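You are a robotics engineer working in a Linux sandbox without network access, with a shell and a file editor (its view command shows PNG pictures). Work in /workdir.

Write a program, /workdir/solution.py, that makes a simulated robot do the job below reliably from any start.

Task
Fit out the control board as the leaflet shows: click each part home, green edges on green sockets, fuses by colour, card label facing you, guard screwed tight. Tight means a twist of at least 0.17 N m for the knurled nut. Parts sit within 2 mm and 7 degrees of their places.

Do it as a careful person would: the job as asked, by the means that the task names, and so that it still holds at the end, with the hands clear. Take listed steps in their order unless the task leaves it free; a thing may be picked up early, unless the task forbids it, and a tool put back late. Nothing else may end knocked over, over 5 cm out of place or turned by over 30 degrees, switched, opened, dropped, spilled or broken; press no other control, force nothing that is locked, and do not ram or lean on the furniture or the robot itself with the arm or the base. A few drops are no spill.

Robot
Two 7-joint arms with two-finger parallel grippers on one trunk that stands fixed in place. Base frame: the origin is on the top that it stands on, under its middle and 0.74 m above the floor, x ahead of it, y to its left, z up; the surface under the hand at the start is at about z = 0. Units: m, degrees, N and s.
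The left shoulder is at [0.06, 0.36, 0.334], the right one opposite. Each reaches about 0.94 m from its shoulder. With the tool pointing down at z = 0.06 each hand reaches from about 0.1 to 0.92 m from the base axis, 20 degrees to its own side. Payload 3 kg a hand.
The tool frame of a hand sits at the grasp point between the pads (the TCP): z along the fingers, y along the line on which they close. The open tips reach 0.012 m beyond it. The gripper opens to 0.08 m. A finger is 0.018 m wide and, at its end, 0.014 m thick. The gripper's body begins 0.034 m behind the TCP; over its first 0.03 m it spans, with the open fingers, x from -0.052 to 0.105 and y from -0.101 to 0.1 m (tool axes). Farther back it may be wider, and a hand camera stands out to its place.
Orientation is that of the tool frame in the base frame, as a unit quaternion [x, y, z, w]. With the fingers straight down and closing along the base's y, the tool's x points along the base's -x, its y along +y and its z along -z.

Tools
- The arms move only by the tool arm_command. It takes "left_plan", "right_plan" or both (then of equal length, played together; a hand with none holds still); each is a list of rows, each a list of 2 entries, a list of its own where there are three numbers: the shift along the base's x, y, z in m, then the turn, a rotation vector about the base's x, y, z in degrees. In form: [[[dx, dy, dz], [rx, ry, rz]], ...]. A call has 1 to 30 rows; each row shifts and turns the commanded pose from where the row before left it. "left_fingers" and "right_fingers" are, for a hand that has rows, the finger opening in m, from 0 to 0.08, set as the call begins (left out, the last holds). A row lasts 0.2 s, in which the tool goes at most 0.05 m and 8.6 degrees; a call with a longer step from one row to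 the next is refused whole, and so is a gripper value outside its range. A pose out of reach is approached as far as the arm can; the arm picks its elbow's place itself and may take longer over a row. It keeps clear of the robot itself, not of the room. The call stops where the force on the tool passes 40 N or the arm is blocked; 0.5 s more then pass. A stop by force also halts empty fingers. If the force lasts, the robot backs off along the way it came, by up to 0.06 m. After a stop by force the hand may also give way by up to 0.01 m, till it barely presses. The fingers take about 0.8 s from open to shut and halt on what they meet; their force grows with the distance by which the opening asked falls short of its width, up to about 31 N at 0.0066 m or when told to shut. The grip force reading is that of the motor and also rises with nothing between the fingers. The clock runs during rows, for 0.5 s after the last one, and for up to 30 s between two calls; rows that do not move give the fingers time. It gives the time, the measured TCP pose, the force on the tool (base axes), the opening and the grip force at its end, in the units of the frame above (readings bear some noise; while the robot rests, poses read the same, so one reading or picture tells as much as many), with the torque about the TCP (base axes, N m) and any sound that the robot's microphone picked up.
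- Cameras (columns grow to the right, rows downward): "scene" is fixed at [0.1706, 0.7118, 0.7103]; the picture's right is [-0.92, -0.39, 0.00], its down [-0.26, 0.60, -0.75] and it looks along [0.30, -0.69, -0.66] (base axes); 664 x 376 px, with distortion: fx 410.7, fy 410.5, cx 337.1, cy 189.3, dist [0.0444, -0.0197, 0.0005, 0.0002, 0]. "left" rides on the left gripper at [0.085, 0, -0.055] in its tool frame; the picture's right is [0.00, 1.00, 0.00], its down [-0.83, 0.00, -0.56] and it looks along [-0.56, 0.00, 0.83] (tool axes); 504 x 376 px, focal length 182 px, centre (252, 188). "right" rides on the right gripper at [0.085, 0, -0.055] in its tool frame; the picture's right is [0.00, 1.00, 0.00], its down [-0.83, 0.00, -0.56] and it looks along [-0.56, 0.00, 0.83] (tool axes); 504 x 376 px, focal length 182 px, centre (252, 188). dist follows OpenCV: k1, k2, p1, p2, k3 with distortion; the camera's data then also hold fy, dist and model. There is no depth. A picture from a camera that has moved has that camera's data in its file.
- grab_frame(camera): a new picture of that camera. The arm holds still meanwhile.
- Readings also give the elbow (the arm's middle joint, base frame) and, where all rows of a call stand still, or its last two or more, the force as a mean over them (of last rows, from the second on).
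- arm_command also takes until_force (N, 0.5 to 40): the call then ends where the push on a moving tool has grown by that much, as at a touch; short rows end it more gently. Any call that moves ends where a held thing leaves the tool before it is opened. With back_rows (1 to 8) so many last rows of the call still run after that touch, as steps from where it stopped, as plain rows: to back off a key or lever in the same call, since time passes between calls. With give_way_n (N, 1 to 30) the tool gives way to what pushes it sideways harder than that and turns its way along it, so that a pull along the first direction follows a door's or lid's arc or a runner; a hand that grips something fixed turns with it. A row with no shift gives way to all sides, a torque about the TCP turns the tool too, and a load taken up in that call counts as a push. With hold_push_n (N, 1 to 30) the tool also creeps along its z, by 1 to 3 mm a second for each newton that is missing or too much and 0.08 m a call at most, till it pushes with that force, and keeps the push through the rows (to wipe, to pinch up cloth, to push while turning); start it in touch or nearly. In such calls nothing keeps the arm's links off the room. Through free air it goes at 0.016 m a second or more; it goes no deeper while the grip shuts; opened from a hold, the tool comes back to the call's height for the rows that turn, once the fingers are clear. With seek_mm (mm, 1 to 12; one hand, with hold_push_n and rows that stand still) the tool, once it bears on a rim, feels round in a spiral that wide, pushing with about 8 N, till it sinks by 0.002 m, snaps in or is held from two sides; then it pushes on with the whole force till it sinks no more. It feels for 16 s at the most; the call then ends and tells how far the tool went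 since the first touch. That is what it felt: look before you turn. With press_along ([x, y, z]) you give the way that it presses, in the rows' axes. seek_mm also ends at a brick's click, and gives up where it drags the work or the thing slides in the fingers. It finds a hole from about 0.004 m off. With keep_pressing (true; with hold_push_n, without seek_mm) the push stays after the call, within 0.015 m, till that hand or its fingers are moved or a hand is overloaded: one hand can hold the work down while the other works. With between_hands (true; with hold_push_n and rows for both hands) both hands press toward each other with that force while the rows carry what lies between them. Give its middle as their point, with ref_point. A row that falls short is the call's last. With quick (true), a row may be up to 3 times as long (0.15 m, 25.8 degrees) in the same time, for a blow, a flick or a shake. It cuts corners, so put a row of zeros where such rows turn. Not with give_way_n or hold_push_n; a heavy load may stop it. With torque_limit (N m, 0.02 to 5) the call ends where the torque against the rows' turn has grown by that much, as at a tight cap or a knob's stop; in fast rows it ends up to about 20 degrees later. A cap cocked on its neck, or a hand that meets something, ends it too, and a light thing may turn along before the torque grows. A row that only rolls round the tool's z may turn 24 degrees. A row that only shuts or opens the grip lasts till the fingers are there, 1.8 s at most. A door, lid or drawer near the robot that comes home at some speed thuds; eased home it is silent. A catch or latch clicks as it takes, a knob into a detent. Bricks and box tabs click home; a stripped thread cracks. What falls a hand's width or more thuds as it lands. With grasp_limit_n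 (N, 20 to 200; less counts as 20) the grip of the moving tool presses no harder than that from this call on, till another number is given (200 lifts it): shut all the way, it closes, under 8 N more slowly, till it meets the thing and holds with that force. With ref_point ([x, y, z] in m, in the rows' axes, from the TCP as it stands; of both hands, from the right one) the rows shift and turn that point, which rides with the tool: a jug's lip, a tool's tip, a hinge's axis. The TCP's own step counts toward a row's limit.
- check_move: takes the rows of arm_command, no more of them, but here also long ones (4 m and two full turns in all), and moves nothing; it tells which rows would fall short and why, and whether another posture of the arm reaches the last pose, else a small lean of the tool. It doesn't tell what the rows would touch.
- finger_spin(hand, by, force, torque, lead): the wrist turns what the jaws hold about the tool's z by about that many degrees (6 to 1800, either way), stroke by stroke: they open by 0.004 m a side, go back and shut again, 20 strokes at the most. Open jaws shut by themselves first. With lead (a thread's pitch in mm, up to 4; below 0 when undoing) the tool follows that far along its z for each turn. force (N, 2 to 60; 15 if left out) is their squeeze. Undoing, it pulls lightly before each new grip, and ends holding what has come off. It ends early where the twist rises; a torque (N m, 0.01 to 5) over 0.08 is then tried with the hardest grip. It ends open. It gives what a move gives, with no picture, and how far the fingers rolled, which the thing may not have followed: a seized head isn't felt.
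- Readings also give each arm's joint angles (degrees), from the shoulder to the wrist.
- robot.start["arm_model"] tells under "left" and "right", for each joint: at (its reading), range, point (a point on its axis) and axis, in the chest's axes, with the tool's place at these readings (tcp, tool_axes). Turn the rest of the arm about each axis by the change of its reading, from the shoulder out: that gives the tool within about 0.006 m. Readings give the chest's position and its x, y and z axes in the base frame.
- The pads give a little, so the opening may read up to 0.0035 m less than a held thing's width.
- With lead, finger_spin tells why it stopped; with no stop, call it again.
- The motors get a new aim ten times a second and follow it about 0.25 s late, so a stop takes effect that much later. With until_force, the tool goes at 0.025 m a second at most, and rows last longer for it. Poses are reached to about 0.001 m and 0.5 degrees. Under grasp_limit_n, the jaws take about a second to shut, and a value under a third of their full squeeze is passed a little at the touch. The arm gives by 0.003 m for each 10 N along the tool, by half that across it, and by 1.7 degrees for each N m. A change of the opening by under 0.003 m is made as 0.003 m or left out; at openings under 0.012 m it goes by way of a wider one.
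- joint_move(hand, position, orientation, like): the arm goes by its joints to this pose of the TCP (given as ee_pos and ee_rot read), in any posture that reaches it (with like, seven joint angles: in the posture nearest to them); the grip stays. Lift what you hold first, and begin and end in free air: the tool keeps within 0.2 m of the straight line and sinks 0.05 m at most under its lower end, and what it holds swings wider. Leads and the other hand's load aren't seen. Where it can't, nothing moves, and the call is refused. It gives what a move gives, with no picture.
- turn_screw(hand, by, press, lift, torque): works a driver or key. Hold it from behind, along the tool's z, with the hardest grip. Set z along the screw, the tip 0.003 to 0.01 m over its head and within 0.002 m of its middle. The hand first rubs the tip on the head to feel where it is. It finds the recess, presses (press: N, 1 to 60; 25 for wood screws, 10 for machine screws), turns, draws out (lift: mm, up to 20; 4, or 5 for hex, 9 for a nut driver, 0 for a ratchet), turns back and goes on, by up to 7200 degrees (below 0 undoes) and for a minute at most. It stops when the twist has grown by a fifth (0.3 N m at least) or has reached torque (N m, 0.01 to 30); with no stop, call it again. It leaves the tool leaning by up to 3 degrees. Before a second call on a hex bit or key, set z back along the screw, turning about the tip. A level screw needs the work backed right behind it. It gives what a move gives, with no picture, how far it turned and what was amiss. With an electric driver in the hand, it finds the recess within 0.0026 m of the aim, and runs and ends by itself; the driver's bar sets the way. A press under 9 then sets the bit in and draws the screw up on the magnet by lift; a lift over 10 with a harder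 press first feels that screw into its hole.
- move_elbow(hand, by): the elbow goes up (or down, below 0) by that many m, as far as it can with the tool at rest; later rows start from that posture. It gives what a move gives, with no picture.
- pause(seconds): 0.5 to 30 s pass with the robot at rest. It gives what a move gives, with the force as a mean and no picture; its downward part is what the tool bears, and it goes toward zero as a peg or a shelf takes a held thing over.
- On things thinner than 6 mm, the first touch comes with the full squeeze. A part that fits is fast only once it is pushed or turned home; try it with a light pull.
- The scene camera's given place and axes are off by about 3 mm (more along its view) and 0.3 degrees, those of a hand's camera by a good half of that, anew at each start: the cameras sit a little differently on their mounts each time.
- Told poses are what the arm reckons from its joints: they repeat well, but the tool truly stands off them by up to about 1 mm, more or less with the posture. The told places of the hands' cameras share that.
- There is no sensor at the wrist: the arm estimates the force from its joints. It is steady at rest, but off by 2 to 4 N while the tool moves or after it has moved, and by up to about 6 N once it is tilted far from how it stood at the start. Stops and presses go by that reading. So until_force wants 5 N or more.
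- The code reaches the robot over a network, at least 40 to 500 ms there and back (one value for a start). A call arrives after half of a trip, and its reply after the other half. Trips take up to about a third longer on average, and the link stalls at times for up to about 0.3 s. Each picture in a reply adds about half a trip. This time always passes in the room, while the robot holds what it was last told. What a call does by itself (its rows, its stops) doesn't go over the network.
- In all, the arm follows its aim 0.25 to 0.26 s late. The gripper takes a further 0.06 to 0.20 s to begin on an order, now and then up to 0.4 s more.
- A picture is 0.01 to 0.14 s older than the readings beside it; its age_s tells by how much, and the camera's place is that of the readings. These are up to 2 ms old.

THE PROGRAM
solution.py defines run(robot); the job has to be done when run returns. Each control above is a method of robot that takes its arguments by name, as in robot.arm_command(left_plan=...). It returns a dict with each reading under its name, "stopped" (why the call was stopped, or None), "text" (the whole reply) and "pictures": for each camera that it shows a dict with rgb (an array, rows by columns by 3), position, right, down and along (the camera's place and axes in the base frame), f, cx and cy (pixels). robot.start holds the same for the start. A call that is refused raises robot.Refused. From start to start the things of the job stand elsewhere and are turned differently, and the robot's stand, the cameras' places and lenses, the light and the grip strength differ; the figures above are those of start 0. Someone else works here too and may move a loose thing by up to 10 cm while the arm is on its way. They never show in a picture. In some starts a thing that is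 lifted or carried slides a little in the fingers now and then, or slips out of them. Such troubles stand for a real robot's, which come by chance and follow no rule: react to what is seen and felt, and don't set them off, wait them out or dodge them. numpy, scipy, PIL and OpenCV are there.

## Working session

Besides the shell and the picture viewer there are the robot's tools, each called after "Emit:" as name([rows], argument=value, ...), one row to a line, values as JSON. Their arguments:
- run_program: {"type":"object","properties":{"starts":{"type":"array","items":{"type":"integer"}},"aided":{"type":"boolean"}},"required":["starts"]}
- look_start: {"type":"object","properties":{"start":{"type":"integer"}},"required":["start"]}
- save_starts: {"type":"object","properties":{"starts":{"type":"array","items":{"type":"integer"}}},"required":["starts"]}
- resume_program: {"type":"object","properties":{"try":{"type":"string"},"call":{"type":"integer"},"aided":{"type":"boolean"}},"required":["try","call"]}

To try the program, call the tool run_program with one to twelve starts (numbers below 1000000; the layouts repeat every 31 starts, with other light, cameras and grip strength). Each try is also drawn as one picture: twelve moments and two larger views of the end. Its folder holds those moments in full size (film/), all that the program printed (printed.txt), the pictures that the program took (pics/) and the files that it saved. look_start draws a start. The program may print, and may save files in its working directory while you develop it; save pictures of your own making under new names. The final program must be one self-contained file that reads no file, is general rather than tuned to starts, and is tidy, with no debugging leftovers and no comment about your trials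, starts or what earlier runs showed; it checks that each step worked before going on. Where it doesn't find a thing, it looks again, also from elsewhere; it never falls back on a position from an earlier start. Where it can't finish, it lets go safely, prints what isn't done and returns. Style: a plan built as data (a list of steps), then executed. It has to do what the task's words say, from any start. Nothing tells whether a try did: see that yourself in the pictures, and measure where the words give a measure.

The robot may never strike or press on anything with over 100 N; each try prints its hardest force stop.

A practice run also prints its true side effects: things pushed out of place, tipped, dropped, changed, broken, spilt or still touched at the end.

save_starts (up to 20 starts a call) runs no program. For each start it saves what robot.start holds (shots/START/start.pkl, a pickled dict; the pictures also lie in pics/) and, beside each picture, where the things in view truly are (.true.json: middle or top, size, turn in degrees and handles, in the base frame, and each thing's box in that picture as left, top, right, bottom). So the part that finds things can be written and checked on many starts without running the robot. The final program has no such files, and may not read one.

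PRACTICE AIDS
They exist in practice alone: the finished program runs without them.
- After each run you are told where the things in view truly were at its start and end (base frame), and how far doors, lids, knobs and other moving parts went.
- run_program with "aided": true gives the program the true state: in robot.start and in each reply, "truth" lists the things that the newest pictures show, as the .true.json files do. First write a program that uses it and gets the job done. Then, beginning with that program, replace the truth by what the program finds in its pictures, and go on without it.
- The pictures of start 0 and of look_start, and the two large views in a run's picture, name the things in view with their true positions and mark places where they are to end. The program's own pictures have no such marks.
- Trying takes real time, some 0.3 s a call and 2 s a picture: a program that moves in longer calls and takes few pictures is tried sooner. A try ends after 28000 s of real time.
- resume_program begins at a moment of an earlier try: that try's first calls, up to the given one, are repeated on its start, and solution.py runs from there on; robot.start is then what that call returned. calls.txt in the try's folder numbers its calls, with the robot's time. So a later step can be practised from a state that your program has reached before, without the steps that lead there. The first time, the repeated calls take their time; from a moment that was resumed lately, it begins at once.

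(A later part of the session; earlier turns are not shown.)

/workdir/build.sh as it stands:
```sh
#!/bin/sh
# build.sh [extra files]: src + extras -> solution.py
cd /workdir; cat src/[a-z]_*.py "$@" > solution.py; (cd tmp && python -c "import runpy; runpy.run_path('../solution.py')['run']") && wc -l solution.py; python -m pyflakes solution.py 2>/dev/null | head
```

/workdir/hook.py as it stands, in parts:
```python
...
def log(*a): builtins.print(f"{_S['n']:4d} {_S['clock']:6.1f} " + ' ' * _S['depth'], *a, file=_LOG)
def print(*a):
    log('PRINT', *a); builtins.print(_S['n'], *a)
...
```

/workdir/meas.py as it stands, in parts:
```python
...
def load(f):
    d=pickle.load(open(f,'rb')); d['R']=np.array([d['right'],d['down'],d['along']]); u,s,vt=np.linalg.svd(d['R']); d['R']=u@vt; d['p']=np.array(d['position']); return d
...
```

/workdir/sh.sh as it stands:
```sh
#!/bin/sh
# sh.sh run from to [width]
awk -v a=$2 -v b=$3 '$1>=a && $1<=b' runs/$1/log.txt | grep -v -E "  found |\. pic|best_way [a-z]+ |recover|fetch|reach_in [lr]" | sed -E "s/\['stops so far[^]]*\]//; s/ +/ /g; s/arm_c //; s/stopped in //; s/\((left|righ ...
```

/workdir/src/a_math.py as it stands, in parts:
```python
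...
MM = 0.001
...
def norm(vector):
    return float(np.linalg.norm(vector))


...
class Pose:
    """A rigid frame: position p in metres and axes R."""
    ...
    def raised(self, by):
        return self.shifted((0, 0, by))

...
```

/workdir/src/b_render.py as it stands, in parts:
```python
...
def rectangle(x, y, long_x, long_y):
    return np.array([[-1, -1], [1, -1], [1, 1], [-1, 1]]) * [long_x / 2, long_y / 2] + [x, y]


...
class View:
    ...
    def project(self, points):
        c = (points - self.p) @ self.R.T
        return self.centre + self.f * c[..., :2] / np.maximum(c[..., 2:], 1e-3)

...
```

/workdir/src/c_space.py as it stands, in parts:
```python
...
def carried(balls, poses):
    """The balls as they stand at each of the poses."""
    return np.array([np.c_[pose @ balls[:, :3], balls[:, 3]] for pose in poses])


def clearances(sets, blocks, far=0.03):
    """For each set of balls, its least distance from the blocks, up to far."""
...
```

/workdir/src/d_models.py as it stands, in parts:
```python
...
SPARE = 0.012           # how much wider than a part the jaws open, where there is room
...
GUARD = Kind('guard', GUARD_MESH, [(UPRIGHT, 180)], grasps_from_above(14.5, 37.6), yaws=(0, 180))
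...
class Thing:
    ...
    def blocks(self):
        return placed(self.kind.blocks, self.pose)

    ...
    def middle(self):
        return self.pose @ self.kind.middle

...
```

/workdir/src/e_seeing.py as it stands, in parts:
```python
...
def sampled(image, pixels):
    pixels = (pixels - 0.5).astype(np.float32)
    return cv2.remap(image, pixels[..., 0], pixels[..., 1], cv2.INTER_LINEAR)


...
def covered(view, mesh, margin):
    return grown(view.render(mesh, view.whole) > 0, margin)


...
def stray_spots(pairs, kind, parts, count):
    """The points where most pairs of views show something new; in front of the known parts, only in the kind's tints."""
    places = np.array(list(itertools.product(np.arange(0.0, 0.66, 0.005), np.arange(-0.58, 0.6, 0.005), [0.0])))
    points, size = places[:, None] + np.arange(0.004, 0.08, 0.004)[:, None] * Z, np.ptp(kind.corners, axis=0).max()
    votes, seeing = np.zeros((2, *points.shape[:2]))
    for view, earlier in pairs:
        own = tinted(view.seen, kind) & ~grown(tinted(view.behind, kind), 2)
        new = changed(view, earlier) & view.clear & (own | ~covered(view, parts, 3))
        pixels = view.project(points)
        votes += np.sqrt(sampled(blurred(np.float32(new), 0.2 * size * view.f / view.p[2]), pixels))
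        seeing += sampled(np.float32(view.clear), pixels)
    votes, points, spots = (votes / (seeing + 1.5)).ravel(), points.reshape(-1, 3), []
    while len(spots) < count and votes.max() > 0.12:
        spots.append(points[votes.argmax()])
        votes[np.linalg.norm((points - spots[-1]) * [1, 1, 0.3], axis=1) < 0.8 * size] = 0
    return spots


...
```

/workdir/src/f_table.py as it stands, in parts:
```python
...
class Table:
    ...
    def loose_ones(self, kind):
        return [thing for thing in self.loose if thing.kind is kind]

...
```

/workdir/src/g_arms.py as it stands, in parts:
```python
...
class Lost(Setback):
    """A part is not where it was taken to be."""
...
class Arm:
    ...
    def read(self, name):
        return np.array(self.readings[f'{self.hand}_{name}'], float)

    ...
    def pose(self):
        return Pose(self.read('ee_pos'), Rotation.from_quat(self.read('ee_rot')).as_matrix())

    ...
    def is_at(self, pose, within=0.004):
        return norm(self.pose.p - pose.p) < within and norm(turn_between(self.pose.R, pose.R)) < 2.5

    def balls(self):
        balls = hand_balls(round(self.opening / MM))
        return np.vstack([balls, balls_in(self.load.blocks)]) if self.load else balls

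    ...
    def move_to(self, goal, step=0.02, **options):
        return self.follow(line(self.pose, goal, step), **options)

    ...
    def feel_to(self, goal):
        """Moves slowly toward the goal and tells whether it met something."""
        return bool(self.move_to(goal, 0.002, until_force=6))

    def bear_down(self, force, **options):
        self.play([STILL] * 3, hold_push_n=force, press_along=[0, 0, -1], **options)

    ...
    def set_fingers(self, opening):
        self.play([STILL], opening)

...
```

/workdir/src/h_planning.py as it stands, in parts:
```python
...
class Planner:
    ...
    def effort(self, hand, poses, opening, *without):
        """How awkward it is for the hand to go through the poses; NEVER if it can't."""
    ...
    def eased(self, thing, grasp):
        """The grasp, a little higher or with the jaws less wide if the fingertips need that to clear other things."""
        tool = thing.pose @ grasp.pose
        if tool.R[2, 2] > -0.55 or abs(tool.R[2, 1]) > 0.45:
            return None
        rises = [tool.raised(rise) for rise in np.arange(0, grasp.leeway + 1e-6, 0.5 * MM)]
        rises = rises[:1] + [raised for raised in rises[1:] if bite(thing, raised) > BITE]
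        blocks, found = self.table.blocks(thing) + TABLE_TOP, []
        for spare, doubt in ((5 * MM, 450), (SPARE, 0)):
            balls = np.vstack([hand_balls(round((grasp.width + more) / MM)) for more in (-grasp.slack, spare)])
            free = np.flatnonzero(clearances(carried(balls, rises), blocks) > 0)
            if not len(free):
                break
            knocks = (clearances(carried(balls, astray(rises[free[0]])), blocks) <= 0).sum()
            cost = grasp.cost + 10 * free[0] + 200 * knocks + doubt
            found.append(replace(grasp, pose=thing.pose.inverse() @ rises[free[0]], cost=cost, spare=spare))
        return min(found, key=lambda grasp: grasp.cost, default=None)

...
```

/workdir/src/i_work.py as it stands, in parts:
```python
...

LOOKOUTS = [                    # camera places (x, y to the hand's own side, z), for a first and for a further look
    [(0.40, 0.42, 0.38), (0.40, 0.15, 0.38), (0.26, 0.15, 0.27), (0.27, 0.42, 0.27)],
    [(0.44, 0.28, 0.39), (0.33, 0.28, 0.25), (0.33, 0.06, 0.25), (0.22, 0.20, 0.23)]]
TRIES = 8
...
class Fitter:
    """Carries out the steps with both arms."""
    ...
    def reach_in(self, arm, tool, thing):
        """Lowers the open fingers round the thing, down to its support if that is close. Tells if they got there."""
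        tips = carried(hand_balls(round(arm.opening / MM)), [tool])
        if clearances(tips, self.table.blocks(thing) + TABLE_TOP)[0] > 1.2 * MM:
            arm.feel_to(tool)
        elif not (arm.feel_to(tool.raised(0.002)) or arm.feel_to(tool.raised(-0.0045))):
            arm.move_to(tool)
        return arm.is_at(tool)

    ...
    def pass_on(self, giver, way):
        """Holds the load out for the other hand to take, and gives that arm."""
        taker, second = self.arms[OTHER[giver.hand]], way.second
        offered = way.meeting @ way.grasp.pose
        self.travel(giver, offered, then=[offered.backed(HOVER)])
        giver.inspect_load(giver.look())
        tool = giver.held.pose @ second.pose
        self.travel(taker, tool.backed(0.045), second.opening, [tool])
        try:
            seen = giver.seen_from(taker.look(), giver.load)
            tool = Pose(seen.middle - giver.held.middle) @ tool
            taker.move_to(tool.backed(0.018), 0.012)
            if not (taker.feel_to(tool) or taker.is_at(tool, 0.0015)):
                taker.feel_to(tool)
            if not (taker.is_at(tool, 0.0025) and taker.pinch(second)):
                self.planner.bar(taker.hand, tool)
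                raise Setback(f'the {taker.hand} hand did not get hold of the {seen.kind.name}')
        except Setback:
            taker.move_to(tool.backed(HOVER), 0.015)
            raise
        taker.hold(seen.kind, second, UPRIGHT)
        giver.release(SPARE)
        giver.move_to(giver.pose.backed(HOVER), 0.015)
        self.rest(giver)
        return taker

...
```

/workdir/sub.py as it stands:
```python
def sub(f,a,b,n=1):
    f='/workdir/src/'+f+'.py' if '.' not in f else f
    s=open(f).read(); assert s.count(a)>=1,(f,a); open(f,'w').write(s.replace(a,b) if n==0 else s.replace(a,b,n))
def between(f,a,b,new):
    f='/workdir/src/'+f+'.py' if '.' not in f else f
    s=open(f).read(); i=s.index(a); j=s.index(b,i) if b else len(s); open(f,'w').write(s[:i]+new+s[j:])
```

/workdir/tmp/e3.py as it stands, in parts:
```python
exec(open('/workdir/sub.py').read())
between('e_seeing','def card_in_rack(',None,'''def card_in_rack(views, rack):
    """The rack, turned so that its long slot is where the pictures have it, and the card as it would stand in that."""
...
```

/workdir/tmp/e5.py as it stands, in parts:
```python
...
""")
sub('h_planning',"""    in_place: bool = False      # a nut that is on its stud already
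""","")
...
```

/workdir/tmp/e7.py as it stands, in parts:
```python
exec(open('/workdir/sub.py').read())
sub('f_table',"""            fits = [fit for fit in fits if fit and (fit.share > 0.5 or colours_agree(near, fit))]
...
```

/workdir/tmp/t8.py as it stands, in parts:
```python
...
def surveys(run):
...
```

```bash
cd /workdir && ./sh.sh 041_start294 872 960 150 | grep -v "go_to\|travel\|joint\|^[0-9]* take\|look_again [lr]\|lower [lr]\|aim [lr]\|gauge [lr]\|set_on\|inspect_load\|start_thread [lr]" | cut -c1-135 | head -90
```

```text
872 . l 30 -> [343.6 74.9 78.5]y165 l0,1 F [-2.0, -1.3, 6.0] op 0.024 23.2 
873 . l 2 -> [343.4 74.5 78.5]y150 l0,1 F [-2.0, -1.7, 6.2] op 0.024 22.9 
874 . l 3 -> [343.7 75.2 81.8]y150 l1,1 F [-2.1, -0.3, -0.4] op 0.024 23.2 
874 start_thread = False
875 . l 5 -> [343.5 75.1 101.9]y150 l1,1 F [-1.8, -0.5, -0.4] op 0.024 23.0 
882 load [-2.0 -0.0 -0.8] sw-0.2 s0.15
882 TRUTH knurled nut [0.344, 0.076, 0.091] -37.0 18 err [-0.5 -0.1 2.1]
882 aim = [340.2 74.3 69.9]y30 l-0,0
883 . l 3 -> [340.6 75.0 81.5]y30 l-0,0 F [0.4, 1.3, 0.3] op 0.024 23.3 
884 . l 8 force=6 -> [340.8 75.1 79.1]y30 l-0,0 F [-2.2, 0.0, 3.8] op 0.024 22.9 row 4 : TOUCH
885 . l 3 n=6 -> [340.5 75.0 79.4]y30 l-0,0 F [-0.1, 0.1, 5.8] op 0.024 22.1 
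885 lower = 0.0095
886 . l 2 -> [340.2 75.3 88.3]y30 l-0,0 F [-2.7, 0.6, 0.3] op 0.024 23.0 
889 load [-2.0 -0.0 -0.7] sw-0.5 s0.16
889 TRUTH knurled nut [0.343, 0.076, 0.088] -37.0 20 err [-1.1 0.1 2.2]
889 aim = [340.3 74.3 69.5]y30 l-0,0
889 gauge = [336.2 71.9 73.4]y30 l-0,0
890 . l 2 -> [336.4 72.1 83.9]y30 l-1,0 F [0.6, 0.2, 2.0] op 0.024 22.8 
891 . l 7 force=6 -> [336.6 71.7 80.5]y30 l-0,0 F [-0.6, 1.0, 3.0] op 0.024 23.5 row 4 : TOUCH
892 . l 3 n=6 -> [336.6 71.7 80.5]y30 l-0,0 F [-1.3, 1.5, 5.7] op 0.024 22.8 
892 lower = 0.0071
893 . l 30 -> [340.0 71.8 79.4]y165 l-0,-0 F [0.9, 0.0, 0.6] op 0.024 22.6 
894 . l 2 -> [340.5 71.1 79.5]y150 l-0,-1 F [-0.1, -1.4, 3.6] op 0.024 22.9 
895 . l 3 -> [340.2 72.0 83.9]y150 l-0,-0 F [-3.0, 0.8, -0.1] op 0.024 23.5 
895 start_thread = False
896 . l 5 -> [339.7 71.7 104.0]y150 l-0,-0 F [-1.9, -1.7, -1.5] op 0.024 22.9 
903 load [-2.1 -0.0 -0.9] sw-0.4 s0.15
903 TRUTH knurled nut [0.343, 0.076, 0.088] -37.0 19 err [-0.8 0.2 1.9]
903 aim = [340.2 73.9 69.6]y30 l-0,0
904 . l 2 -> [340.9 73.2 80.3]y30 l-0,0 F [-1.7, 1.7, 2.0] op 0.024 22.6 
905 . l 7 force=6 -> [341.1 73.9 79.3]y30 l-0,0 F [-0.4, 3.0, 3.6] op 0.024 23.0 row 3 : TOUCH
906 . l 3 n=6 -> [340.9 73.8 79.4]y30 l-0,0 F [1.7, 3.9, 5.6] op 0.024 23.0 
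906 lower = 0.0098
907 . l 2 -> [340.6 73.8 87.7]y30 l-0,0 F [0.0, 1.5, -0.1] op 0.024 23.0 
910 load [-2.2 -0.0 -0.9] sw-0.5 s0.15
910 TRUTH knurled nut [0.343, 0.076, 0.087] -37.0 19 err [-0.9 -0.0 2.3]
910 aim = [340.1 73.9 69.6]y30 l-0,0
910 gauge = [336.0 71.5 73.4]y30 l-0,0
911 . l 2 -> [335.9 71.0 84.3]y30 l-0,0 F [0.2, -0.3, 3.0] op 0.024 22.6 
912 . l 7 force=6 -> [335.9 71.5 80.3]y30 l-0,0 F [-1.1, 1.5, 1.2] op 0.024 22.9 row 5 : TOUCH
913 . l 3 n=6 -> [336.0 71.5 80.3]y30 l-0,0 F [-2.6, 2.5, 7.2] op 0.024 22.4 
913 lower = 0.0069
914 . l 30 -> [340.4 72.6 79.0]y165 l0,-1 F [0.1, 1.4, 3.4] op 0.024 23.0 
915 . l 2 -> [340.6 72.1 78.7]y150 l0,-0 F [-2.6, 0.7, 1.5] op 0.024 22.7 
916 . l 3 -> [340.4 71.6 83.5]y150 l0,-0 F [-2.5, 1.0, 0.8] op 0.024 22.7 
916 start_thread = False
917 . l 5 -> [339.6 71.6 103.6]y150 l0,-0 F [-1.3, 0.2, 0.6] op 0.024 22.8 
917 PRINT left nut: the nut does not take on its stud
917 get_rid left
917 put_down left [440.0 -60.0 0.0]y-122 l0,0
920 . l 4 -> [442.5 -60.6 39.0]y163 l-0,-1 F [-1.2, 0.9, 1.1] op 0.024 23.1 
921 . l 15 force=6 -> [442.7 -61.0 17.1]y163 l-0,-0 F [-0.8, 0.9, 4.4] op 0.024 23.1 row 13 : TOUCH
922 . l 1 fingers=0.0366 -> [442.7 -61.0 17.0]y163 l-0,-0 F [-0.5, 0.5, 4.1] op 0.0371 0.1 
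923 . l 3 -> [441.3 -59.8 53.3]y163 l-0,-0 F [-0.5, 2.6, 0.4] op 0.0371 0.0 
924 . l 1 fingers=0.0 -> [441.1 -60.2 54.0]y163 l-0,-0 F [-0.4, 1.9, 0.4] op 0.0 17.6 
925 . l 1 fingers=0.0366 -> [441.1 -60.2 53.9]y163 l-0,-0 F [-0.2, 1.9, 0.4] op 0.0371 0.0 
926 . l 1 -> [442.0 -59.2 73.5]y163 l-0,-0 F [0.4, 0.3, 1.6] op 0.0371 0.1 
931 best_way = Way(121 left knurled nut[440.0 -60.0 7.2]h58 up[0. 0. 1.] s1.00 w24.6 meet None aside None sp12 drag None)
937 look_again = knurled nut[443.9 -61.6 7.2]h60 up[0. 0. 1.] s0.47
937 TRUTH knurled nut [0.444, -0.061, 0.007] 95.0 0 err [-0.1 -0.6 0.1]
938 . l 3 -> [443.7 -61.8 39.4]y150 l0,-0 F [-2.8, 2.8, 1.7] op 0.0371 0.1 
939 . l 13 force=6 -> [444.0 -61.7 15.4]y150 l0,-0 F [0.3, 0.3, 3.7] op 0.0371 0.1 
939 reach_in = True
940 . l 1 fingers=0.0 -> [443.9 -61.7 15.3]y151 l0,-0 F [-0.7, 1.1, 3.9] op 0.0243 23.0 
941 . l 8 -> [443.8 -62.1 92.7]y151 l-0,0 F [-0.1, 0.2, 0.6] op 0.0243 23.7 
941 screw_on left left nut
948 load [-1.3 0.1 2.0] sw1.2 s0.67
948 TRUTH knurled nut [0.342, 0.076, 0.089] -25.0 0 err [1.0 1.2 -2.0]
948 aim = [340.6 74.2 72.6]y30 l1,-1
949 . l 2 -> [341.1 73.7 83.6]y30 l0,-1 F [-1.2, -1.1, 2.0] op 0.0243 22.8 
950 . l 8 force=6 -> [341.0 74.3 77.9]y30 l0,-1 F [-3.0, -0.5, 4.4] op 0.0243 22.6 row 5 : TOUCH
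951 . l 3 n=6 -> [341.0 74.3 77.9]y30 l0,-1 F [-3.5, -0.3, 7.0] op 0.0243 22.7 
951 lower = 0.0053
951 gauge = [341.3 74.6 71.9]y30 l1,-1
952 . l 1 -> [341.4 74.0 82.1]y30 l1,-1 F [-0.2, 1.7, 0.3] op 0.0243 23.0 
953 . l 1 -> [341.1 74.8 83.2]y30 l1,-1 F [-0.6, 1.9, 1.7] op 0.0243 22.5 
954 . l 8 force=6 -> [341.3 74.4 78.3]y30 l1,-1 F [-2.8, -1.3, 0.6] op 0.0243 23.5 row 4 : TOUCH
955 . l 3 n=6 -> [341.3 74.4 78.3]y30 l1,-1 F [-4.6, 0.5, 6.5] op 0.0243 23.1 
955 lower = 0.0064
956 . l 30 -> [344.3 74.6 77.7]y165 l0,1 F [0.1, -2.4, 4.2] op 0.0243 22.7 
957 . l 2 -> [344.1 74.2 77.6]y150 l1,1 F [-1.4, -0.6, 3.9] op 0.0243 23.1 
958 . l 3 -> [343.7 74.5 78.7]y150 l0,1 F [1.6, -6.8, -11.2] op 0.0243 22.7 
959 . l 1 -> [343.6 74.4 78.7]y150 l0,1 F [-2.0, -2.3, 5.1] op 0.0243 23.0 
959 start_thread = True
959 run_down left [342.7 75.5 69.9]y30 l0,-0 0.0060 240
960 . l 1 fingers=0.0366 -> [343.3 75.6 77.2]y150 l0,1 F [-2.9, 0.6, 1.8] op 0.0362 0.1 
```

```bash
cd /workdir && python - <<'EOF'
exec(open('/workdir/sub.py').read())
sub('h_planning',"((5 * MM, 450), (SPARE, 0))","((5 * MM, 450), (8 * MM, 120), (SPARE, 0))")
sub('i_work',"""TABLE_TOP)[0] > 1.2 * MM:
            arm.feel_to(tool)
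""","""TABLE_TOP)[0] > 1.2 * MM:
            arm.ease_to(tool)
""")
sub('i_work',"""        elif not (arm.feel_to(tool.raised(0.002)) or""","""        elif not (arm.ease_to(tool.raised(0.002)) or""")
sub('i_work',"""            if not (taker.feel_to(tool) or taker.is_at(tool, 0.0015)):
                taker.feel_to(tool)
""","""            taker.ease_to(tool)
""")
sub('g_arms',"""    def bear_down(""","""    def ease_to(self, goal):
        \"\"\"Like feel_to, with a second try if it ends well short: the arm's own friction can feel like a touch.\"\"\"
        met = self.feel_to(goal)
        return met if self.is_at(goal, 0.0025 if met else 0.0015) else self.feel_to(goal)

    def bear_down(""")
EOF
./build.sh; cat > tmp/d1.py <<'EOF'
import glob,re,pickle,os,numpy as np
for f in sorted(glob.glob('/workdir/runs/0[234]*/log.txt')):
    L=open(f).read().split('\n'); d=os.path.dirname(f)
    pics=sorted(int(os.path.basename(p)[1:5]) for p in glob.glob(d+'/p*.pkl'))
    for i,l in enumerate(L):
        m=re.search(r'PRINT .*: the (.*) slipped out',l)
        if not m: continue
        n=int(l.split()[0]); name=m.group(1).split()[-1]; mv=[x for x in L[max(0,i-40):i] if re.search(r' \. [lr] ',x)]
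        k=mv[-1]; h=k.split()[3]; prev=[x for x in mv[:-1] if x.split()[3]==h]
        P=lambda k:np.array(re.search(r'-> \[([^\]]*)\]',k).group(1).split(),float)
        def T(ns):
            o={}
            for q in ns:
                for t in pickle.load(open(d+'/p%04d.pkl'%q,'rb')).get('truth') or []:
                    if t['name'].split()[-1]==name: o[tuple(t['centre'])]=t['tilt']
            return o
        before=T([q for q in pics if q<n][:8]+[q for q in pics if q<n][-25:]); after=T([q for q in pics if q>n][:16])
        new={c:t for c,t in after.items() if not any(np.linalg.norm(np.subtract(c,b))<0.004 for b in before) and not (t<3 and c[2] in (0.029,0.026,0.063))}
        print(d[-12:-9],d[-3:],n,name,k.split()[4],P(prev[-1]).round().astype(int) if prev else '',P(k).round().astype(int),[(np.round(np.array(c)*1e3).astype(int).tolist(),t) for c,t in new.items()][:2])
EOF
python tmp/d1.py | grep -v "^040 248"
```

```text
2283 solution.py
/02 t31 276 fuse arm_c [364 -93  14] [364 -94  22] []
/02 t35 324 driver arm_c [ 441 -240  131] [373  10 130] [([401, 96, 10], 107)]
/02 t36 172 driver arm_c [222 266  88] [248 275  89] [([344, 416, 10], 107)]
/02 t45 92 driver arm_c [275 309  92] [407 -78 220] [([397, 57, 8], 105)]
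/02 t45 280 driver arm_c [396 305  15] [410 298  90] [([303, 342, 8], 105)]
/02 t60 104 driver arm_c [ 206 -131   92] [439 262 125] [([336, 294, 8], 105)]
/02 t60 425 driver arm_c [440 239 130] [450 242 131] [([674, 368, 12], 180)]
/02 t60 654 fuse arm_c [ 455 -107   90] [404 -92 104] [([399, -70, 2], 87)]
/02 t64 85 driver joint [352 -63 116] [ 437 -253  118] [([503, -268, 10], 107)]
/02 t64 409 fuse arm_c [ 377 -263   14] [ 380 -266   61] [([377, -264, 2], 87)]
/02 t64 462 fuse arm_c [ 368 -260   14] [ 368 -260   15] []
/02 t64 565 fuse joint [ 309 -217   90] [ 323 -230   83] [([321, -251, 2], 87)]
/02 t64 616 fuse arm_c [ 312 -246   14] [ 305 -242   91] [([243, -217, 2], 87)]
/02 t64 681 fuse arm_c [ 346 -192   14] [ 346 -191   15] [([344, -204, 2], 87)]
/02 t64 779 module joint [427 213  95] [402 168 104] [([407, 81, 7], 180)]
/02 t64 1026 nut joint [438  60  91] [417  68 106] [([429, 98, 7], 180)]
/02 t67 501 fuse arm_c [ 328 -193   14] [ 330 -189   63] []
/02 t71 699 nut arm_c [343 175  76] [342 175  99] [([343, 175, 68], 0)]
/02 t78 297 fuse arm_c [ 285 -216   14] [ 285 -215   22] []
/02 t78 397 fuse arm_c [ 282 -111   15] [ 283 -112   15] []
/02 t78 450 fuse arm_c [ 282 -112   14] [ 282 -112   21] []
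/02 t78 502 fuse arm_c [ 283 -112   14] [ 282 -112   22] []
/02 t78 554 fuse arm_c [ 281 -111   14] [ 282 -112   22] []
030 124 605 nut arm_c [343 175  80] [342 175  99] [([343, 175, 68], 0)]
030 127 127 driver joint [260 282  94] [414 327  83] [([388, 436, 8], 105)]
030 130 172 driver arm_c [197 199  14] [210 190  89] [([223, 138, 8], 105)]
030 130 474 fuse joint [441 239 130] [355 261 128] [([440, 288, 2], 87)]
030 134 32 driver arm_c [454 154  17] [446 159  69] []
030 134 181 driver joint [414 248  89] [441 262 119] [([413, 160, 10], 108)]
030 139 34 driver joint [393 148  84] [415  36  86] [([401, 71, 8], 105)]
030 142 136 driver arm_c [440 220  91] [440 220  42] [([397, 228, 12], 0)]
030 142 239 driver joint [440 238 129] [403 170 130] [([434, 258, 10], 107)]
031 162 214 driver joint [ 440 -240  130] [381 -26 176] [([282, 234, 24], 107)]
031 162 400 driver arm_c [375 -61  16] [388 -54  90] [([335, -131, 8], 105)]
031 166 602 nut arm_c [369 -44  14] [369 -44  90] [([306, -99, 7], 0)]
034 207 171 driver arm_c [340 -88  88] [324 -97  32] [([283, -134, 8], 105)]
034 207 542 nut arm_c [377 -91  15] [376 -91  92] [([434, -26, 7], 0)]
034 210 86 driver joint [440 239 129] [418 119  91] [([373, 135, 8], 105)]
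034 210 139 driver joint [206 178  93] [245 196  97] [([293, 311, 10], 107)]
034 213 169 driver joint [449  21  91] [425 -61 101] [([480, -13, 10], 107)]
034 215 212 driver joint [440 239 128] [396 154 128] [([197, 315, 8], 105)]
034 216 193 driver joint [386 189 126] [344  91 109] [([401, 69, 10], 107)]
034 216 247 driver joint [400  71  99] [426 -66  92] [([338, -99, 8], 105)]
035 228 52 driver joint [ 440 -239  130] [ 413 -212  134] [([553, -397, 12], 0)]
035 233 221 driver arm_c [398 175  88] [380 162  23] [([347, 150, 8], 105)]
035 243 331 fuse arm_c [ 326 -136   13] [ 330 -134   74] [([332, -130, 2], 87)]
035 243 459 module arm_c [456 174  89] [443 178  31] [([496, 158, 7], 180)]
035 244 312 driver joint [440 239 128] [427 221 131] [([523, 300, 10], 107)]
035 244 759 nut joint [ 319 -181   91] [ 336 -133  105] []
039 250 274 driver arm_c [440 -20  92] [440 -20  42] [([388, -37, 11], 111)]
039 250 345 driver joint [462 -91  99] [ 462 -114  100] [([405, -29, 8], 105)]
039 251 213 driver joint [442 -81  92] [442 -75  91] [([520, -203, 10], 107)]
039 254 388 fuse arm_c [407 208  15] [408 209  90] [([404, 206, 2], 87)]
039 260 52 driver joint [ 407 -107  123] [344  35 109] []
039 262 105 driver joint [ 409 -132  198] [400 -98 211] [([379, -233, 8], 105)]
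039 262 269 driver arm_c [380 -19  91] [380 -19  42] [([355, -36, 8], 105)]
039 270 141 driver arm_c [377  88 164] [227 117 108] [([338, 81, 13], 14)]
039 270 480 fuse joint [388 -83  90] [433  32  89] [([397, 100, 2], 87)]
039 270 1150 nut joint [202  90 153] [211 114 155] []
040 250 128 fuse joint [286  28 110] [286  28  71] [([243, 0, 4], 92)]
040 250 181 fuse joint [240   1  92] [406  71 122] [([426, 21, 2], 87)]
040 250 258 fuse joint [440 196  95] [438 260 118] [([429, 260, 2], 87)]
040 252 155 fuse arm_c [184 127  53] [185 126  54] [([184, 128, 32], 9)]
040 253 181 fuse arm_c [190 -43  85] [167 -54  35] [([156, -80, 2], 87)]
040 254 50 fuse arm_c [ 487 -119   13] [ 491 -118   88] [([499, -129, 2], 87)]
040 254 126 fuse joint [440 238 132] [343 284 110] [([453, 429, 2], 87)]
040 254 270 fuse joint [343 -71 176] [439 137 141] [([455, 144, 2], 87)]
041 292 163 driver joint [440 237 129] [422 249 131] [([568, 379, 8], 105)]
041 294 40 driver joint [442  15  92] [427  87 104] [([502, 114, 10], 107)]
041 294 580 module arm_c [368 131  19] [368 130  75] [([377, 118, 7], 0)]
041 299 136 driver arm_c [183 210  17] [182 193  92] [([207, 283, 10], 107)]
041 299 299 driver joint [344 154 149] [366 180 138] [([259, 178, 8], 105)]
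041 299 981 nut joint [205 -38  92] [232 -20  95] [([228, -20, 7], 0)]
041 301 593 nut joint [419 149 113] [383 130 107] [([529, 237, 10], 35)]
```

```bash
cd /workdir && cat > tmp/p1.py <<'EOF'
exec(open('/workdir/tmp/scn.py').read())
ims=[]
for run in ('041_start292','041_start301','041_start299'):
    s=surveys(run)[1]; V=[rv(run,n) for n in s['pics']]
    x,y=np.meshgrid(np.arange(1.1,-0.2,-0.004),np.arange(1.0,-1.0,-0.004),indexing='ij'); P=np.dstack([x,y,0*x])
    L=np.array([sampled(v.image,v.project(P)) for v in V]); W=np.array([(sampled(np.float32(~covered(v,v.blocker,4)),v.project(P))>0.99)/np.linalg.norm(P-v.p,axis=2)**30 for v in V])
    im=((L*W[...,None]).sum(0)/(W.sum(0)[...,None]+1e-9)*140).clip(0,255).astype(np.uint8).copy()
    cv2.rectangle(im,(int((1-0.68)/0.004),int((1.1-0.72)/0.004)),(int(1.6/0.004),int(1.1/0.004)),(255,0,0),1); ims.append(im)
cv2.imwrite('/workdir/tmp/v.png',np.hstack(ims)[...,::-1])
EOF
./py tmp/p1.py
```

```text
(no output)
```

View /workdir/tmp/v.png

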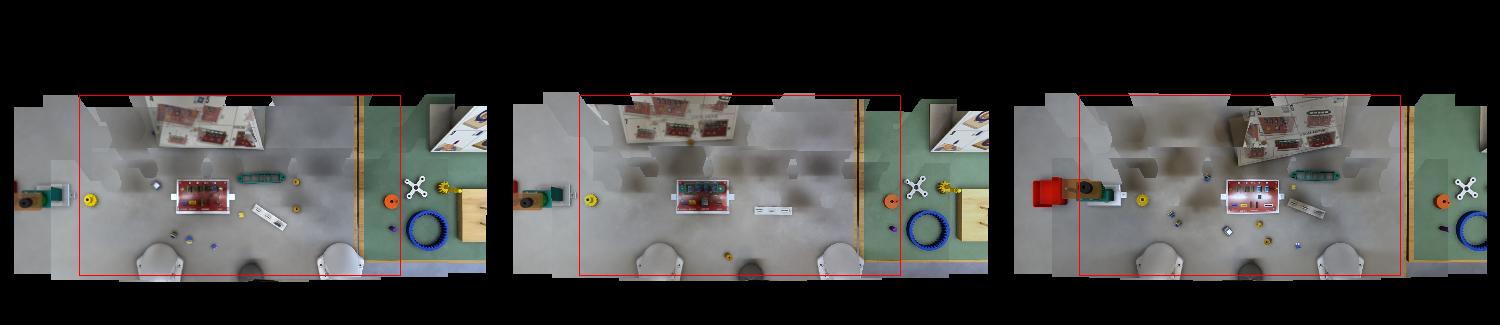

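```bash
cd /workdir && cat > tmp/p2.py <<'EOF'
import pickle,numpy as np,cv2
ims=[]
for s in (0,13,20):
    p=pickle.load(open(f'/workdir/shots/{s}/start.pkl','rb'))['pictures']['scene']
    x,y=np.meshgrid(np.arange(1.3,-0.3,-0.004),np.arange(1.0,-1.0,-0.004),indexing='ij'); P=np.dstack([x,y,0*x])
    c=(P-p['position'])@np.array([p['right'],p['down'],p['along']]).T; u=(c[...,:2]/c[...,2:].clip(1e-3)*p['f']+[p['cx'],p['cy']]).astype(np.float32)
    im=cv2.remap(np.array(p['rgb']),u[...,0],u[...,1],1)
    cv2.rectangle(im,(int((1-0.68)/0.004),int((1.3-0.72)/0.004)),(int(1.6/0.004),int(1.3/0.004)),(255,0,0),1); ims.append(im)
cv2.imwrite('/workdir/tmp/v.png',np.hstack(ims)[...,::-1])
EOF
python tmp/p2.py
```

```text
(no output)
```

View /workdir/tmp/v.png

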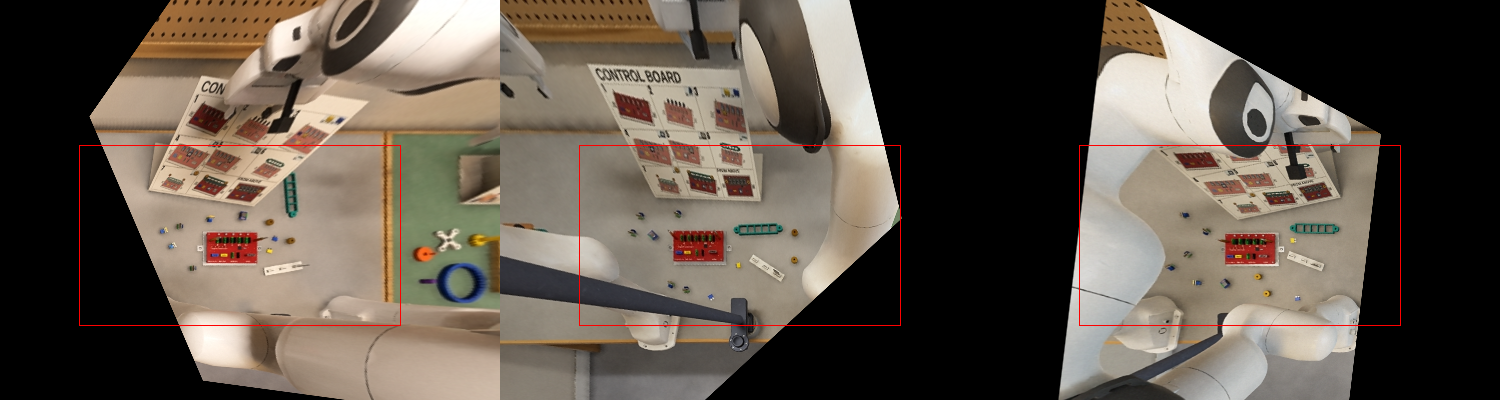

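```bash
cd /workdir && python - <<'EOF'
exec(open('/workdir/sub.py').read())
sub('i_work',"(0.22, 0.20, 0.23)]]","(0.22, 0.20, 0.23)],\n    [(0.44, 0.57, 0.38), (0.49, 0.46, 0.38)]]")
sub('i_work',"for a first and for a further look","for a first look and for further ones")
sub('e_seeing',"np.arange(0.0, 0.66, 0.005), np.arange(-0.58, 0.6, 0.005)","np.arange(0.0, 0.68, 0.005), np.arange(-0.58, 0.6, 0.005)")
EOF
cat > chaos3.py <<'EOF'

# ================= forced drops (development only)
import random
_rng = random.Random()
_C = dict(mode=None, wanted=[])
_carry = Fitter.carry_out
TRIES = 6
def _carry_out(self, step, wanted):
    _C['mode'] = _rng.choice(['board', 'far', 'far', 'far', 'near']) if _rng.random() < (0.25 if step.kind is GUARD else 0.42) else None
    if not _carry(self, step, wanted): print('FAILED', step.name); return step.kind is not GUARD
    return True
Fitter.carry_out = _carry_out
def _drop(arm):
    _C['mode'] = None; name = arm.load.kind.name; arm.load = None
    arm.set_fingers(arm.opening + 0.01); log('DROP', name); arm.set_fingers(0)
    raise Lost('FORCED')
_travel = Fitter.travel
def _travel2(self, arm, *a, **k):
    if arm.load and _C['mode'] in ('far', 'near'):
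        b = self.table.board.pose.p
        for _ in range(40):
            p = np.array([_rng.uniform(0.17, 0.58), b[1] * 0.5 + _rng.uniform(-0.40, 0.40), 0.09])
            if _C['mode'] == 'near' or arm.load.kind is GUARD:
                t = _rng.choice([self.table.board, self.table.rack or self.table.board] + self.table.loose_ones(GUARD)); p = np.r_[t.middle[:2] + [_rng.uniform(-0.04, 0.04), _rng.uniform(-0.06, 0.06)], 0.11 if t is self.table.board else 0.075]
            goal = Pose(p, arm.pose.R)
            if self.planner.effort(arm.hand, [goal], 0.06) < 600 and clearances(carried(arm.balls(), [goal]), self.table.blocks())[0] > 0.015:
                with contextlib.suppress(Unreachable): _travel(self, arm, goal)
                break
        _drop(arm)
    return _travel(self, arm, *a, **k)
Fitter.travel = _travel2
_aim = Fitter.aim
def _aim2(self, arm, step):
    r = _aim(self, arm, step)
    if _C['mode'] == 'board':
        if _rng.random() < 0.6: arm.move_to(r.raised(step.rim + 0.006))
        _drop(arm)
    return r
Fitter.aim = _aim2
_print = print
def print(*a):
    if 'FORCED' in str(a): log('PRINT', *a)
    else: _print(*a)
EOF
./build.sh hook.py chaos3.py; timeout 300 ./py tmp/t8.py 041_start309 2>&1 | head -3
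```

```text
2403 solution.py
09 2 step 0 8 ['MISS fuse (0.104, -0.112, 0.005) tilt 87'] t103
09 353 step 5 16 [] t53
```

Emit:
run_program(starts=[281,283,285,286,287,289,291,293,297,302,304,307], aided=true)

```text
start 281: the simulator could not run this start; take another

start 283: the simulator could not run this start; take another

start 285: the simulator could not run this start; take another

start 286: the program did not end by itself; ended at 260 s after 165 calls; force stops 0; side effects: none; picture: runs/042_start286/film.png
truly, at the start (base frame, m): driver guard middle [0.391, -0.214, 0.005], turned 102.0 degrees; stepper driver middle [0.112, 0.073, 0.008], turned -83.0 degrees; stepper driver middle [0.146, 0.133, 0.008], turned -71.0 degrees; stepper driver middle [0.378, 0.17, 0.008], turned 118.0 degrees; stepper driver middle [0.328, 0.347, 0.008], turned -126.0 degrees; stepper driver middle [0.211, 0.454, 0.008], turned 149.0 degrees; fuse middle [0.144, 0.0, 0.002], turned 66.0 degrees; fuse middle [0.314, -0.043, 0.002], turned 163.0 degrees; wireless module middle [0.403, 0.4, 0.007], turned -40.0 degrees; knurled nut middle [0.113, 0.234, 0.007], turned -114.0 degrees; knurled nut middle [0.414, 0.227, 0.007], turned 13.0 degrees; leaflet middle [0.56, 0.101, 0.133], turned -90.0 degrees
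truly, at the end (base frame, m): stepper driver middle [0.112, 0.073, 0.008], turned -83.0 degrees; stepper driver middle [0.293, 0.112, 0.03], turned -89.0 degrees; stepper driver middle [0.293, 0.084, 0.029], turned -90.0 degrees; stepper driver middle [0.328, 0.347, 0.008], turned -126.0 degrees; stepper driver middle [0.211, 0.454, 0.008], turned 149.0 degrees; fuse middle [0.144, 0.0, 0.002], turned 66.0 degrees; fuse middle [0.314, -0.043, 0.002], turned 163.0 degrees; wireless module middle [0.403, 0.4, 0.007], turned -40.0 degrees; knurled nut middle [0.113, 0.234, 0.007], turned -114.0 degrees; knurled nut middle [0.414, 0.227, 0.007], turned 13.0 degrees; cross brace middle [0.3, -0.705, 0.005], turned -82.0 degrees; sun gear middle [0.3, -0.815, 0.034], turned -80.0 degrees; ring gear middle [0.135, -0.75, 0.008], turned -90.0 degrees; gearbox base middle [0.2, -0.975, 0.034], turned -90.0 degrees

start 287: the program ran to its end; ended at 2046 s after 1061 calls; force stops 0; side effects: none; picture: runs/042_start287/film.png
truly, at the start (base frame, m): driver guard middle [0.388, -0.133, 0.005], turned -80.0 degrees; stepper driver middle [0.438, 0.277, 0.008], turned -25.0 degrees; stepper driver middle [0.449, 0.113, 0.008], turned -8.0 degrees; stepper driver middle [0.166, 0.26, 0.008], turned 109.0 degrees; stepper driver middle [0.275, 0.278, 0.008], turned 18.0 degrees; stepper driver middle [0.191, 0.147, 0.008], turned 122.0 degrees; fuse middle [0.205, -0.024, 0.002], turned 133.0 degrees; fuse middle [0.134, 0.014, 0.002], turned 79.0 degrees; wireless module middle [0.197, 0.069, 0.007], turned -150.0 degrees; memory card middle [0.262, -0.244, 0.021], turned -80.0 degrees; knurled nut middle [0.125, 0.171, 0.007], turned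 123.0 degrees; knurled nut middle [0.482, 0.054, 0.007], turned -55.0 degrees; leaflet middle [0.635, 0.094, 0.133], turned -87.0 degrees
truly, at the end (base frame, m): driver guard middle [0.343, 0.09, 0.051], turned -90.0 degrees; stepper driver middle [0.343, 0.034, 0.029], turned -90.0 degrees; stepper driver middle [0.343, 0.062, 0.029], turned -90.0 degrees; stepper driver middle [0.343, 0.146, 0.029], turned -90.0 degrees; stepper driver middle [0.343, 0.09, 0.029], turned -90.0 degrees; stepper driver middle [0.343, 0.118, 0.029], turned -90.0 degrees; wireless module middle [0.285, 0.082, 0.024], turned -90.0 degrees; memory card middle [0.285, 0.028, 0.03], turned -90.0 degrees; knurled nut middle [0.343, 0.005, 0.063], turned -121.0 degrees; knurled nut middle [0.343, 0.175, 0.063], turned 47.0 degrees; clamp knob middle [0.32, 0.668, 0.099], turned -90.0 degrees; gear guard middle [0.32, 0.689, 0.088], turned -90.0 degrees; new gear middle [0.32, 0.668, 0.072], turned -82.0 degrees; ring gear middle [0.185, -0.8, 0.008], turned -90.0 degrees; cross brace middle [0.35, -0.755, 0.005], turned -82.0 degrees; sun gear middle [0.35, -0.865, 0.034], turned -80.0 degrees
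338 blue fuse: the blue fuse slipped out of the left hand
711 right nut: the knurled nut slipped out of the right hand

start 289: the program ran to its end; ended at 3118 s after 1474 calls; force stops 1, the hardest at 51 N; side effects: none; picture: runs/042_start289/film.png
truly, at the start (base frame, m): driver guard middle [0.425, -0.196, 0.005], turned 80.0 degrees; stepper driver middle [0.398, 0.143, 0.008], turned -75.0 degrees; stepper driver middle [0.249, 0.241, 0.008], turned 42.0 degrees; stepper driver middle [0.321, 0.33, 0.008], turned 98.0 degrees; stepper driver middle [0.448, 0.158, 0.008], turned 148.0 degrees; stepper driver middle [0.393, 0.253, 0.008], turned -99.0 degrees; fuse middle [0.213, -0.151, 0.002], turned 4.0 degrees; fuse middle [0.2, -0.002, 0.002], turned 96.0 degrees; wireless module middle [0.142, 0.21, 0.007], turned -13.0 degrees; memory card middle [0.336, -0.223, 0.021], turned -74.0 degrees; knurled nut middle [0.173, 0.123, 0.007], turned 51.0 degrees; knurled nut middle [0.103, 0.018, 0.007], turned 133.0 degrees; leaflet middle [0.633, 0.11, 0.133], turned -82.0 degrees; slot rack middle [0.322, -0.175, 0.009], turned -74.0 degrees
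truly, at the end (base frame, m): driver guard middle [0.343, 0.09, 0.051], turned 90.0 degrees; stepper driver middle [0.343, 0.146, 0.029], turned -90.0 degrees; stepper driver middle [0.343, 0.09, 0.029], turned -89.0 degrees; stepper driver middle [0.343, 0.118, 0.029], turned -89.0 degrees; stepper driver middle [0.343, 0.034, 0.029], turned -90.0 degrees; stepper driver middle [0.343, 0.062, 0.029], turned -90.0 degrees; fuse middle [0.285, 0.162, 0.026], turned 90.0 degrees; fuse middle [0.285, 0.128, 0.026], turned 90.0 degrees; wireless module middle [0.285, 0.082, 0.024], turned -90.0 degrees; memory card middle [0.285, 0.028, 0.03], turned -90.0 degrees; knurled nut middle [0.343, 0.005, 0.063], turned -76.0 degrees; knurled nut middle [0.343, 0.175, 0.063], turned 144.0 degrees; clamp knob middle [0.32, 0.668, 0.099], turned -90.0 degrees; gear guard middle [0.32, 0.689, 0.088], turned -90.0 degrees; new gear middle [0.32, 0.668, 0.072], turned -82.0 degrees; ring gear middle [0.185, -0.8, 0.008], turned -90.0 degrees
533 yellow fuse: the yellow fuse slipped out of the right hand
595 yellow fuse: the yellow fuse slipped out of the left hand
701 yellow fuse: the yellow fuse slipped out of the right hand
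993 guard: the guard slipped out of the left hand
1056 guard: the guard slipped out of the left hand
1138 right nut: the knurled nut slipped out of the right hand

start 291: the simulator could not run this start; take another

start 293: the program ran to its end; ended at 1797 s after 861 calls; force stops 1, the hardest at 63 N; side effects: none; picture: runs/042_start293/film.png
truly, at the start (base frame, m): driver guard middle [0.457, -0.175, 0.005], turned -22.0 degrees; stepper driver middle [0.274, 0.32, 0.008], turned -88.0 degrees; stepper driver middle [0.393, 0.305, 0.008], turned -20.0 degrees; fuse middle [0.264, -0.11, 0.002], turned -85.0 degrees; fuse middle [0.329, -0.055, 0.002], turned 3.0 degrees; wireless module middle [0.428, 0.437, 0.007], turned 4.0 degrees; memory card middle [0.262, -0.18, 0.021], turned -67.0 degrees; knurled nut middle [0.21, 0.111, 0.007], turned 91.0 degrees; knurled nut middle [0.118, 0.031, 0.007], turned -127.0 degrees; leaflet middle [0.546, 0.155, 0.133], turned -90.0 degrees; slot rack middle [0.242, -0.135, 0.009], turned -67.0 degrees
truly, at the end (base frame, m): driver guard middle [0.343, 0.14, 0.051], turned -90.0 degrees; stepper driver middle [0.343, 0.14, 0.029], turned -90.0 degrees; stepper driver middle [0.343, 0.112, 0.029], turned -90.0 degrees; stepper driver middle [0.343, 0.084, 0.029], turned -90.0 degrees; stepper driver middle [0.343, 0.196, 0.029], turned -90.0 degrees; stepper driver middle [0.343, 0.168, 0.029], turned -90.0 degrees; fuse middle [0.285, 0.212, 0.026], turned 90.0 degrees; fuse middle [0.285, 0.178, 0.026], turned 90.0 degrees; wireless module middle [0.285, 0.132, 0.024], turned -90.0 degrees; memory card middle [0.285, 0.078, 0.03], turned -90.0 degrees; knurled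 nut middle [0.343, 0.055, 0.063], turned -60.0 degrees; knurled nut middle [0.343, 0.225, 0.063], turned -126.0 degrees; clamp knob middle [0.32, 0.718, 0.099], turned -90.0 degrees; gear guard middle [0.32, 0.739, 0.088], turned -90.0 degrees; new gear middle [0.32, 0.718, 0.072], turned -82.0 degrees; ring gear middle [0.185, -0.75, 0.008], turned -90.0 degrees

start 297: the simulator could not run this start; take another

start 302: the simulator could not run this start; take another

start 304: the simulator could not run this start; take another

start 307: the program ran to its end; ended at 4070 s after 1913 calls; force stops 1, the hardest at 42 N; side effects: none; picture: runs/042_start307/film.png
truly, at the start (base frame, m): driver guard middle [0.398, -0.236, 0.005], turned 22.0 degrees; stepper driver middle [0.428, 0.081, 0.008], turned 54.0 degrees; stepper driver middle [0.249, 0.339, 0.008], turned 144.0 degrees; stepper driver middle [0.343, 0.401, 0.008], turned -133.0 degrees; stepper driver middle [0.191, 0.233, 0.008], turned -78.0 degrees; stepper driver middle [0.441, 0.31, 0.008], turned -120.0 degrees; fuse middle [0.289, -0.013, 0.002], turned 106.0 degrees; fuse middle [0.175, 0.12, 0.002], turned -48.0 degrees; wireless module middle [0.167, 0.293, 0.007], turned -77.0 degrees; memory card middle [0.24, -0.136, 0.021], turned -86.0 degrees; knurled nut middle [0.307, -0.076, 0.007], turned 44.0 degrees; knurled nut middle [0.166, -0.2, 0.007], turned -170.0 degrees; leaflet middle [0.639, 0.175, 0.133], turned -82.0 degrees
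truly, at the end (base frame, m): driver guard middle [0.343, 0.141, 0.051], turned -90.0 degrees; stepper driver middle [0.343, 0.168, 0.029], turned -90.0 degrees; stepper driver middle [0.343, 0.14, 0.029], turned -90.0 degrees; stepper driver middle [0.343, 0.112, 0.029], turned -90.0 degrees; wireless module middle [0.285, 0.132, 0.024], turned -89.0 degrees; knurled nut middle [0.343, 0.055, 0.063], turned -30.0 degrees; knurled nut middle [0.343, 0.225, 0.063], turned 34.0 degrees; clamp knob middle [0.32, 0.718, 0.099], turned -90.0 degrees; gear guard middle [0.32, 0.739, 0.088], turned -90.0 degrees; new gear middle [0.32, 0.718, 0.072], turned -82.0 degrees; ring gear middle [0.185, -0.75, 0.008], turned -90.0 degrees; cross brace middle [0.35, -0.705, 0.005], turned -82.0 degrees; sun gear middle [0.35, -0.815, 0.034], turned -80.0 degrees; cracked gear middle [0.3, 0.58, 0.012], turned -90.0 degrees; scrap tray middle [0.33, 0.93, 0.014], turned -90.0 degrees; gearbox base middle [0.25, -0.975, 0.034], turned -90.0 degrees
198 driver Z: the stepper driver slipped out of the right hand
507 driver X: the left hand did not get hold of the stepper driver
559 driver X: no stepper driver is found within reach
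605 driver X: no stepper driver is found within reach
651 driver X: no stepper driver is found within reach
697 driver X: no stepper driver is found within reach
743 driver X: no stepper driver is found within reach
743 FAILED driver X
837 blue fuse: no blue fuse is found within reach
945 yellow fuse: the yellow fuse slipped out of the left hand
1240 wireless module: the wireless module slipped out of the left hand
1582 right nut: the right hand did not get hold of the knurled nut
1630 right nut: the right hand did not get hold of the knurled nut
```

```bash
cd /workdir; df -h . /tmp | cat; du -sh runs; free -m; ls -d runs/042*; for d in runs/042*; do echo $d $(ls $d | wc -l) $(tail -1 $d/log.txt 2>/dev/null| cut -c1-120); done; ls -la runs/042_start286 | grep -v "p0"; tail -5 runs/042_start286/log.txt | cut -c1-200; tail -3 runs/042_start286/calls.txt | cut -c1-250; cat runs/042_start286/printed.txt
```

```text
Filesystem      Size  Used Avail Use% Mounted on
/dev/vda        252G   11G   71G  14% /
/dev/vda        252G   11G   71G  14% /
9.3G	runs
               total        used        free      shared  buff/cache   available
Mem:            3984         354        3083          13         789        3629
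Swap:              0           0           0
runs/042_start281
runs/042_start283
runs/042_start285
runs/042_start286
runs/042_start287
runs/042_start289
runs/042_start291
runs/042_start293
runs/042_start297
runs/042_start302
runs/042_start304
runs/042_start307
runs/042_start281 32 111 197.5 go_to = True cpu 0.4
runs/042_start283 16 75 143.4 best_way driver E0
runs/042_start285 29 79 125.2 go_to = True cpu 0.5
runs/042_start286 39 165 259.6 go_to = True cpu 0.6
runs/042_start287 139 1061 2046.1 END cpu 521.472281607
runs/042_start289 272 1474 3117.5 END cpu 659.642948539
runs/042_start291 32 113 176.3 go_to = True cpu 0.5
runs/042_start293 76 861 1796.9 END cpu 306.37303179
runs/042_start297 29 86 156.3 go_to = True cpu 0.4
runs/042_start302 29 84 136.8 go_to = True cpu 0.5
runs/042_start304 29 92 157.2 go_to = True cpu 0.4
runs/042_start307 378 1913 4070.3 END cpu 1789.515330348
total 19780
drwxr-xr-x   4 agent agent    4096 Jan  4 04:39 .
drwxr-xr-x 178 agent agent    4096 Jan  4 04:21 ..
-rw-r--r--   1 agent agent    3667 Jan  1  1970 calls.txt
drwxr-xr-x   2 agent agent    4096 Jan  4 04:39 film
-rw-r--r--   1 agent agent 1595446 Jan  1  1970 film.png
-rw-r--r--   1 agent agent   28437 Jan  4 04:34 log.txt
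drwxr-xr-x   2 agent agent    4096 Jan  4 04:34 pics
-rw-r--r--   1 agent agent       0 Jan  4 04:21 printed.txt
-rw-r--r--   1 agent agent  118902 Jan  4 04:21 solution.py
 162  254.7      . r joint 0  -> [259.7 -199.7 177.2]y-0 l-0,34 F [1.5, 0.9, 1.0] T -0.04 op 0.08 0.2 q 26 -17 3 161 18 67 17  
 163  256.5      . r joint 0  -> [361.7 -402.7 270.0]y-30 l13,13 F [0.5, 0.9, -0.1] T -0.07 op 0.08 0.0 q -11 -30 -2 156 9 70 14  
 164  258.4      . r joint 0  -> [249.8 -621.3 377.6]y-63 l3,-4 F [0.1, -0.8, -1.0] T -0.09 op 0.08 0.0 q -47 -43 -8 150 -1 73 10  
 165  259.6      . r joint 0  -> [240.3 -710.3 330.6]y-60 l0,0 F [2.0, 0.0, -0.7] T 0.01 op 0.08 0.1 q -52 -27 -10 146 -5 61 2  
 165  259.6     go_to = True cpu 0.6
163 256.5 s joint_move
164 258.4 s joint_move
165 259.6 s joint_move
```

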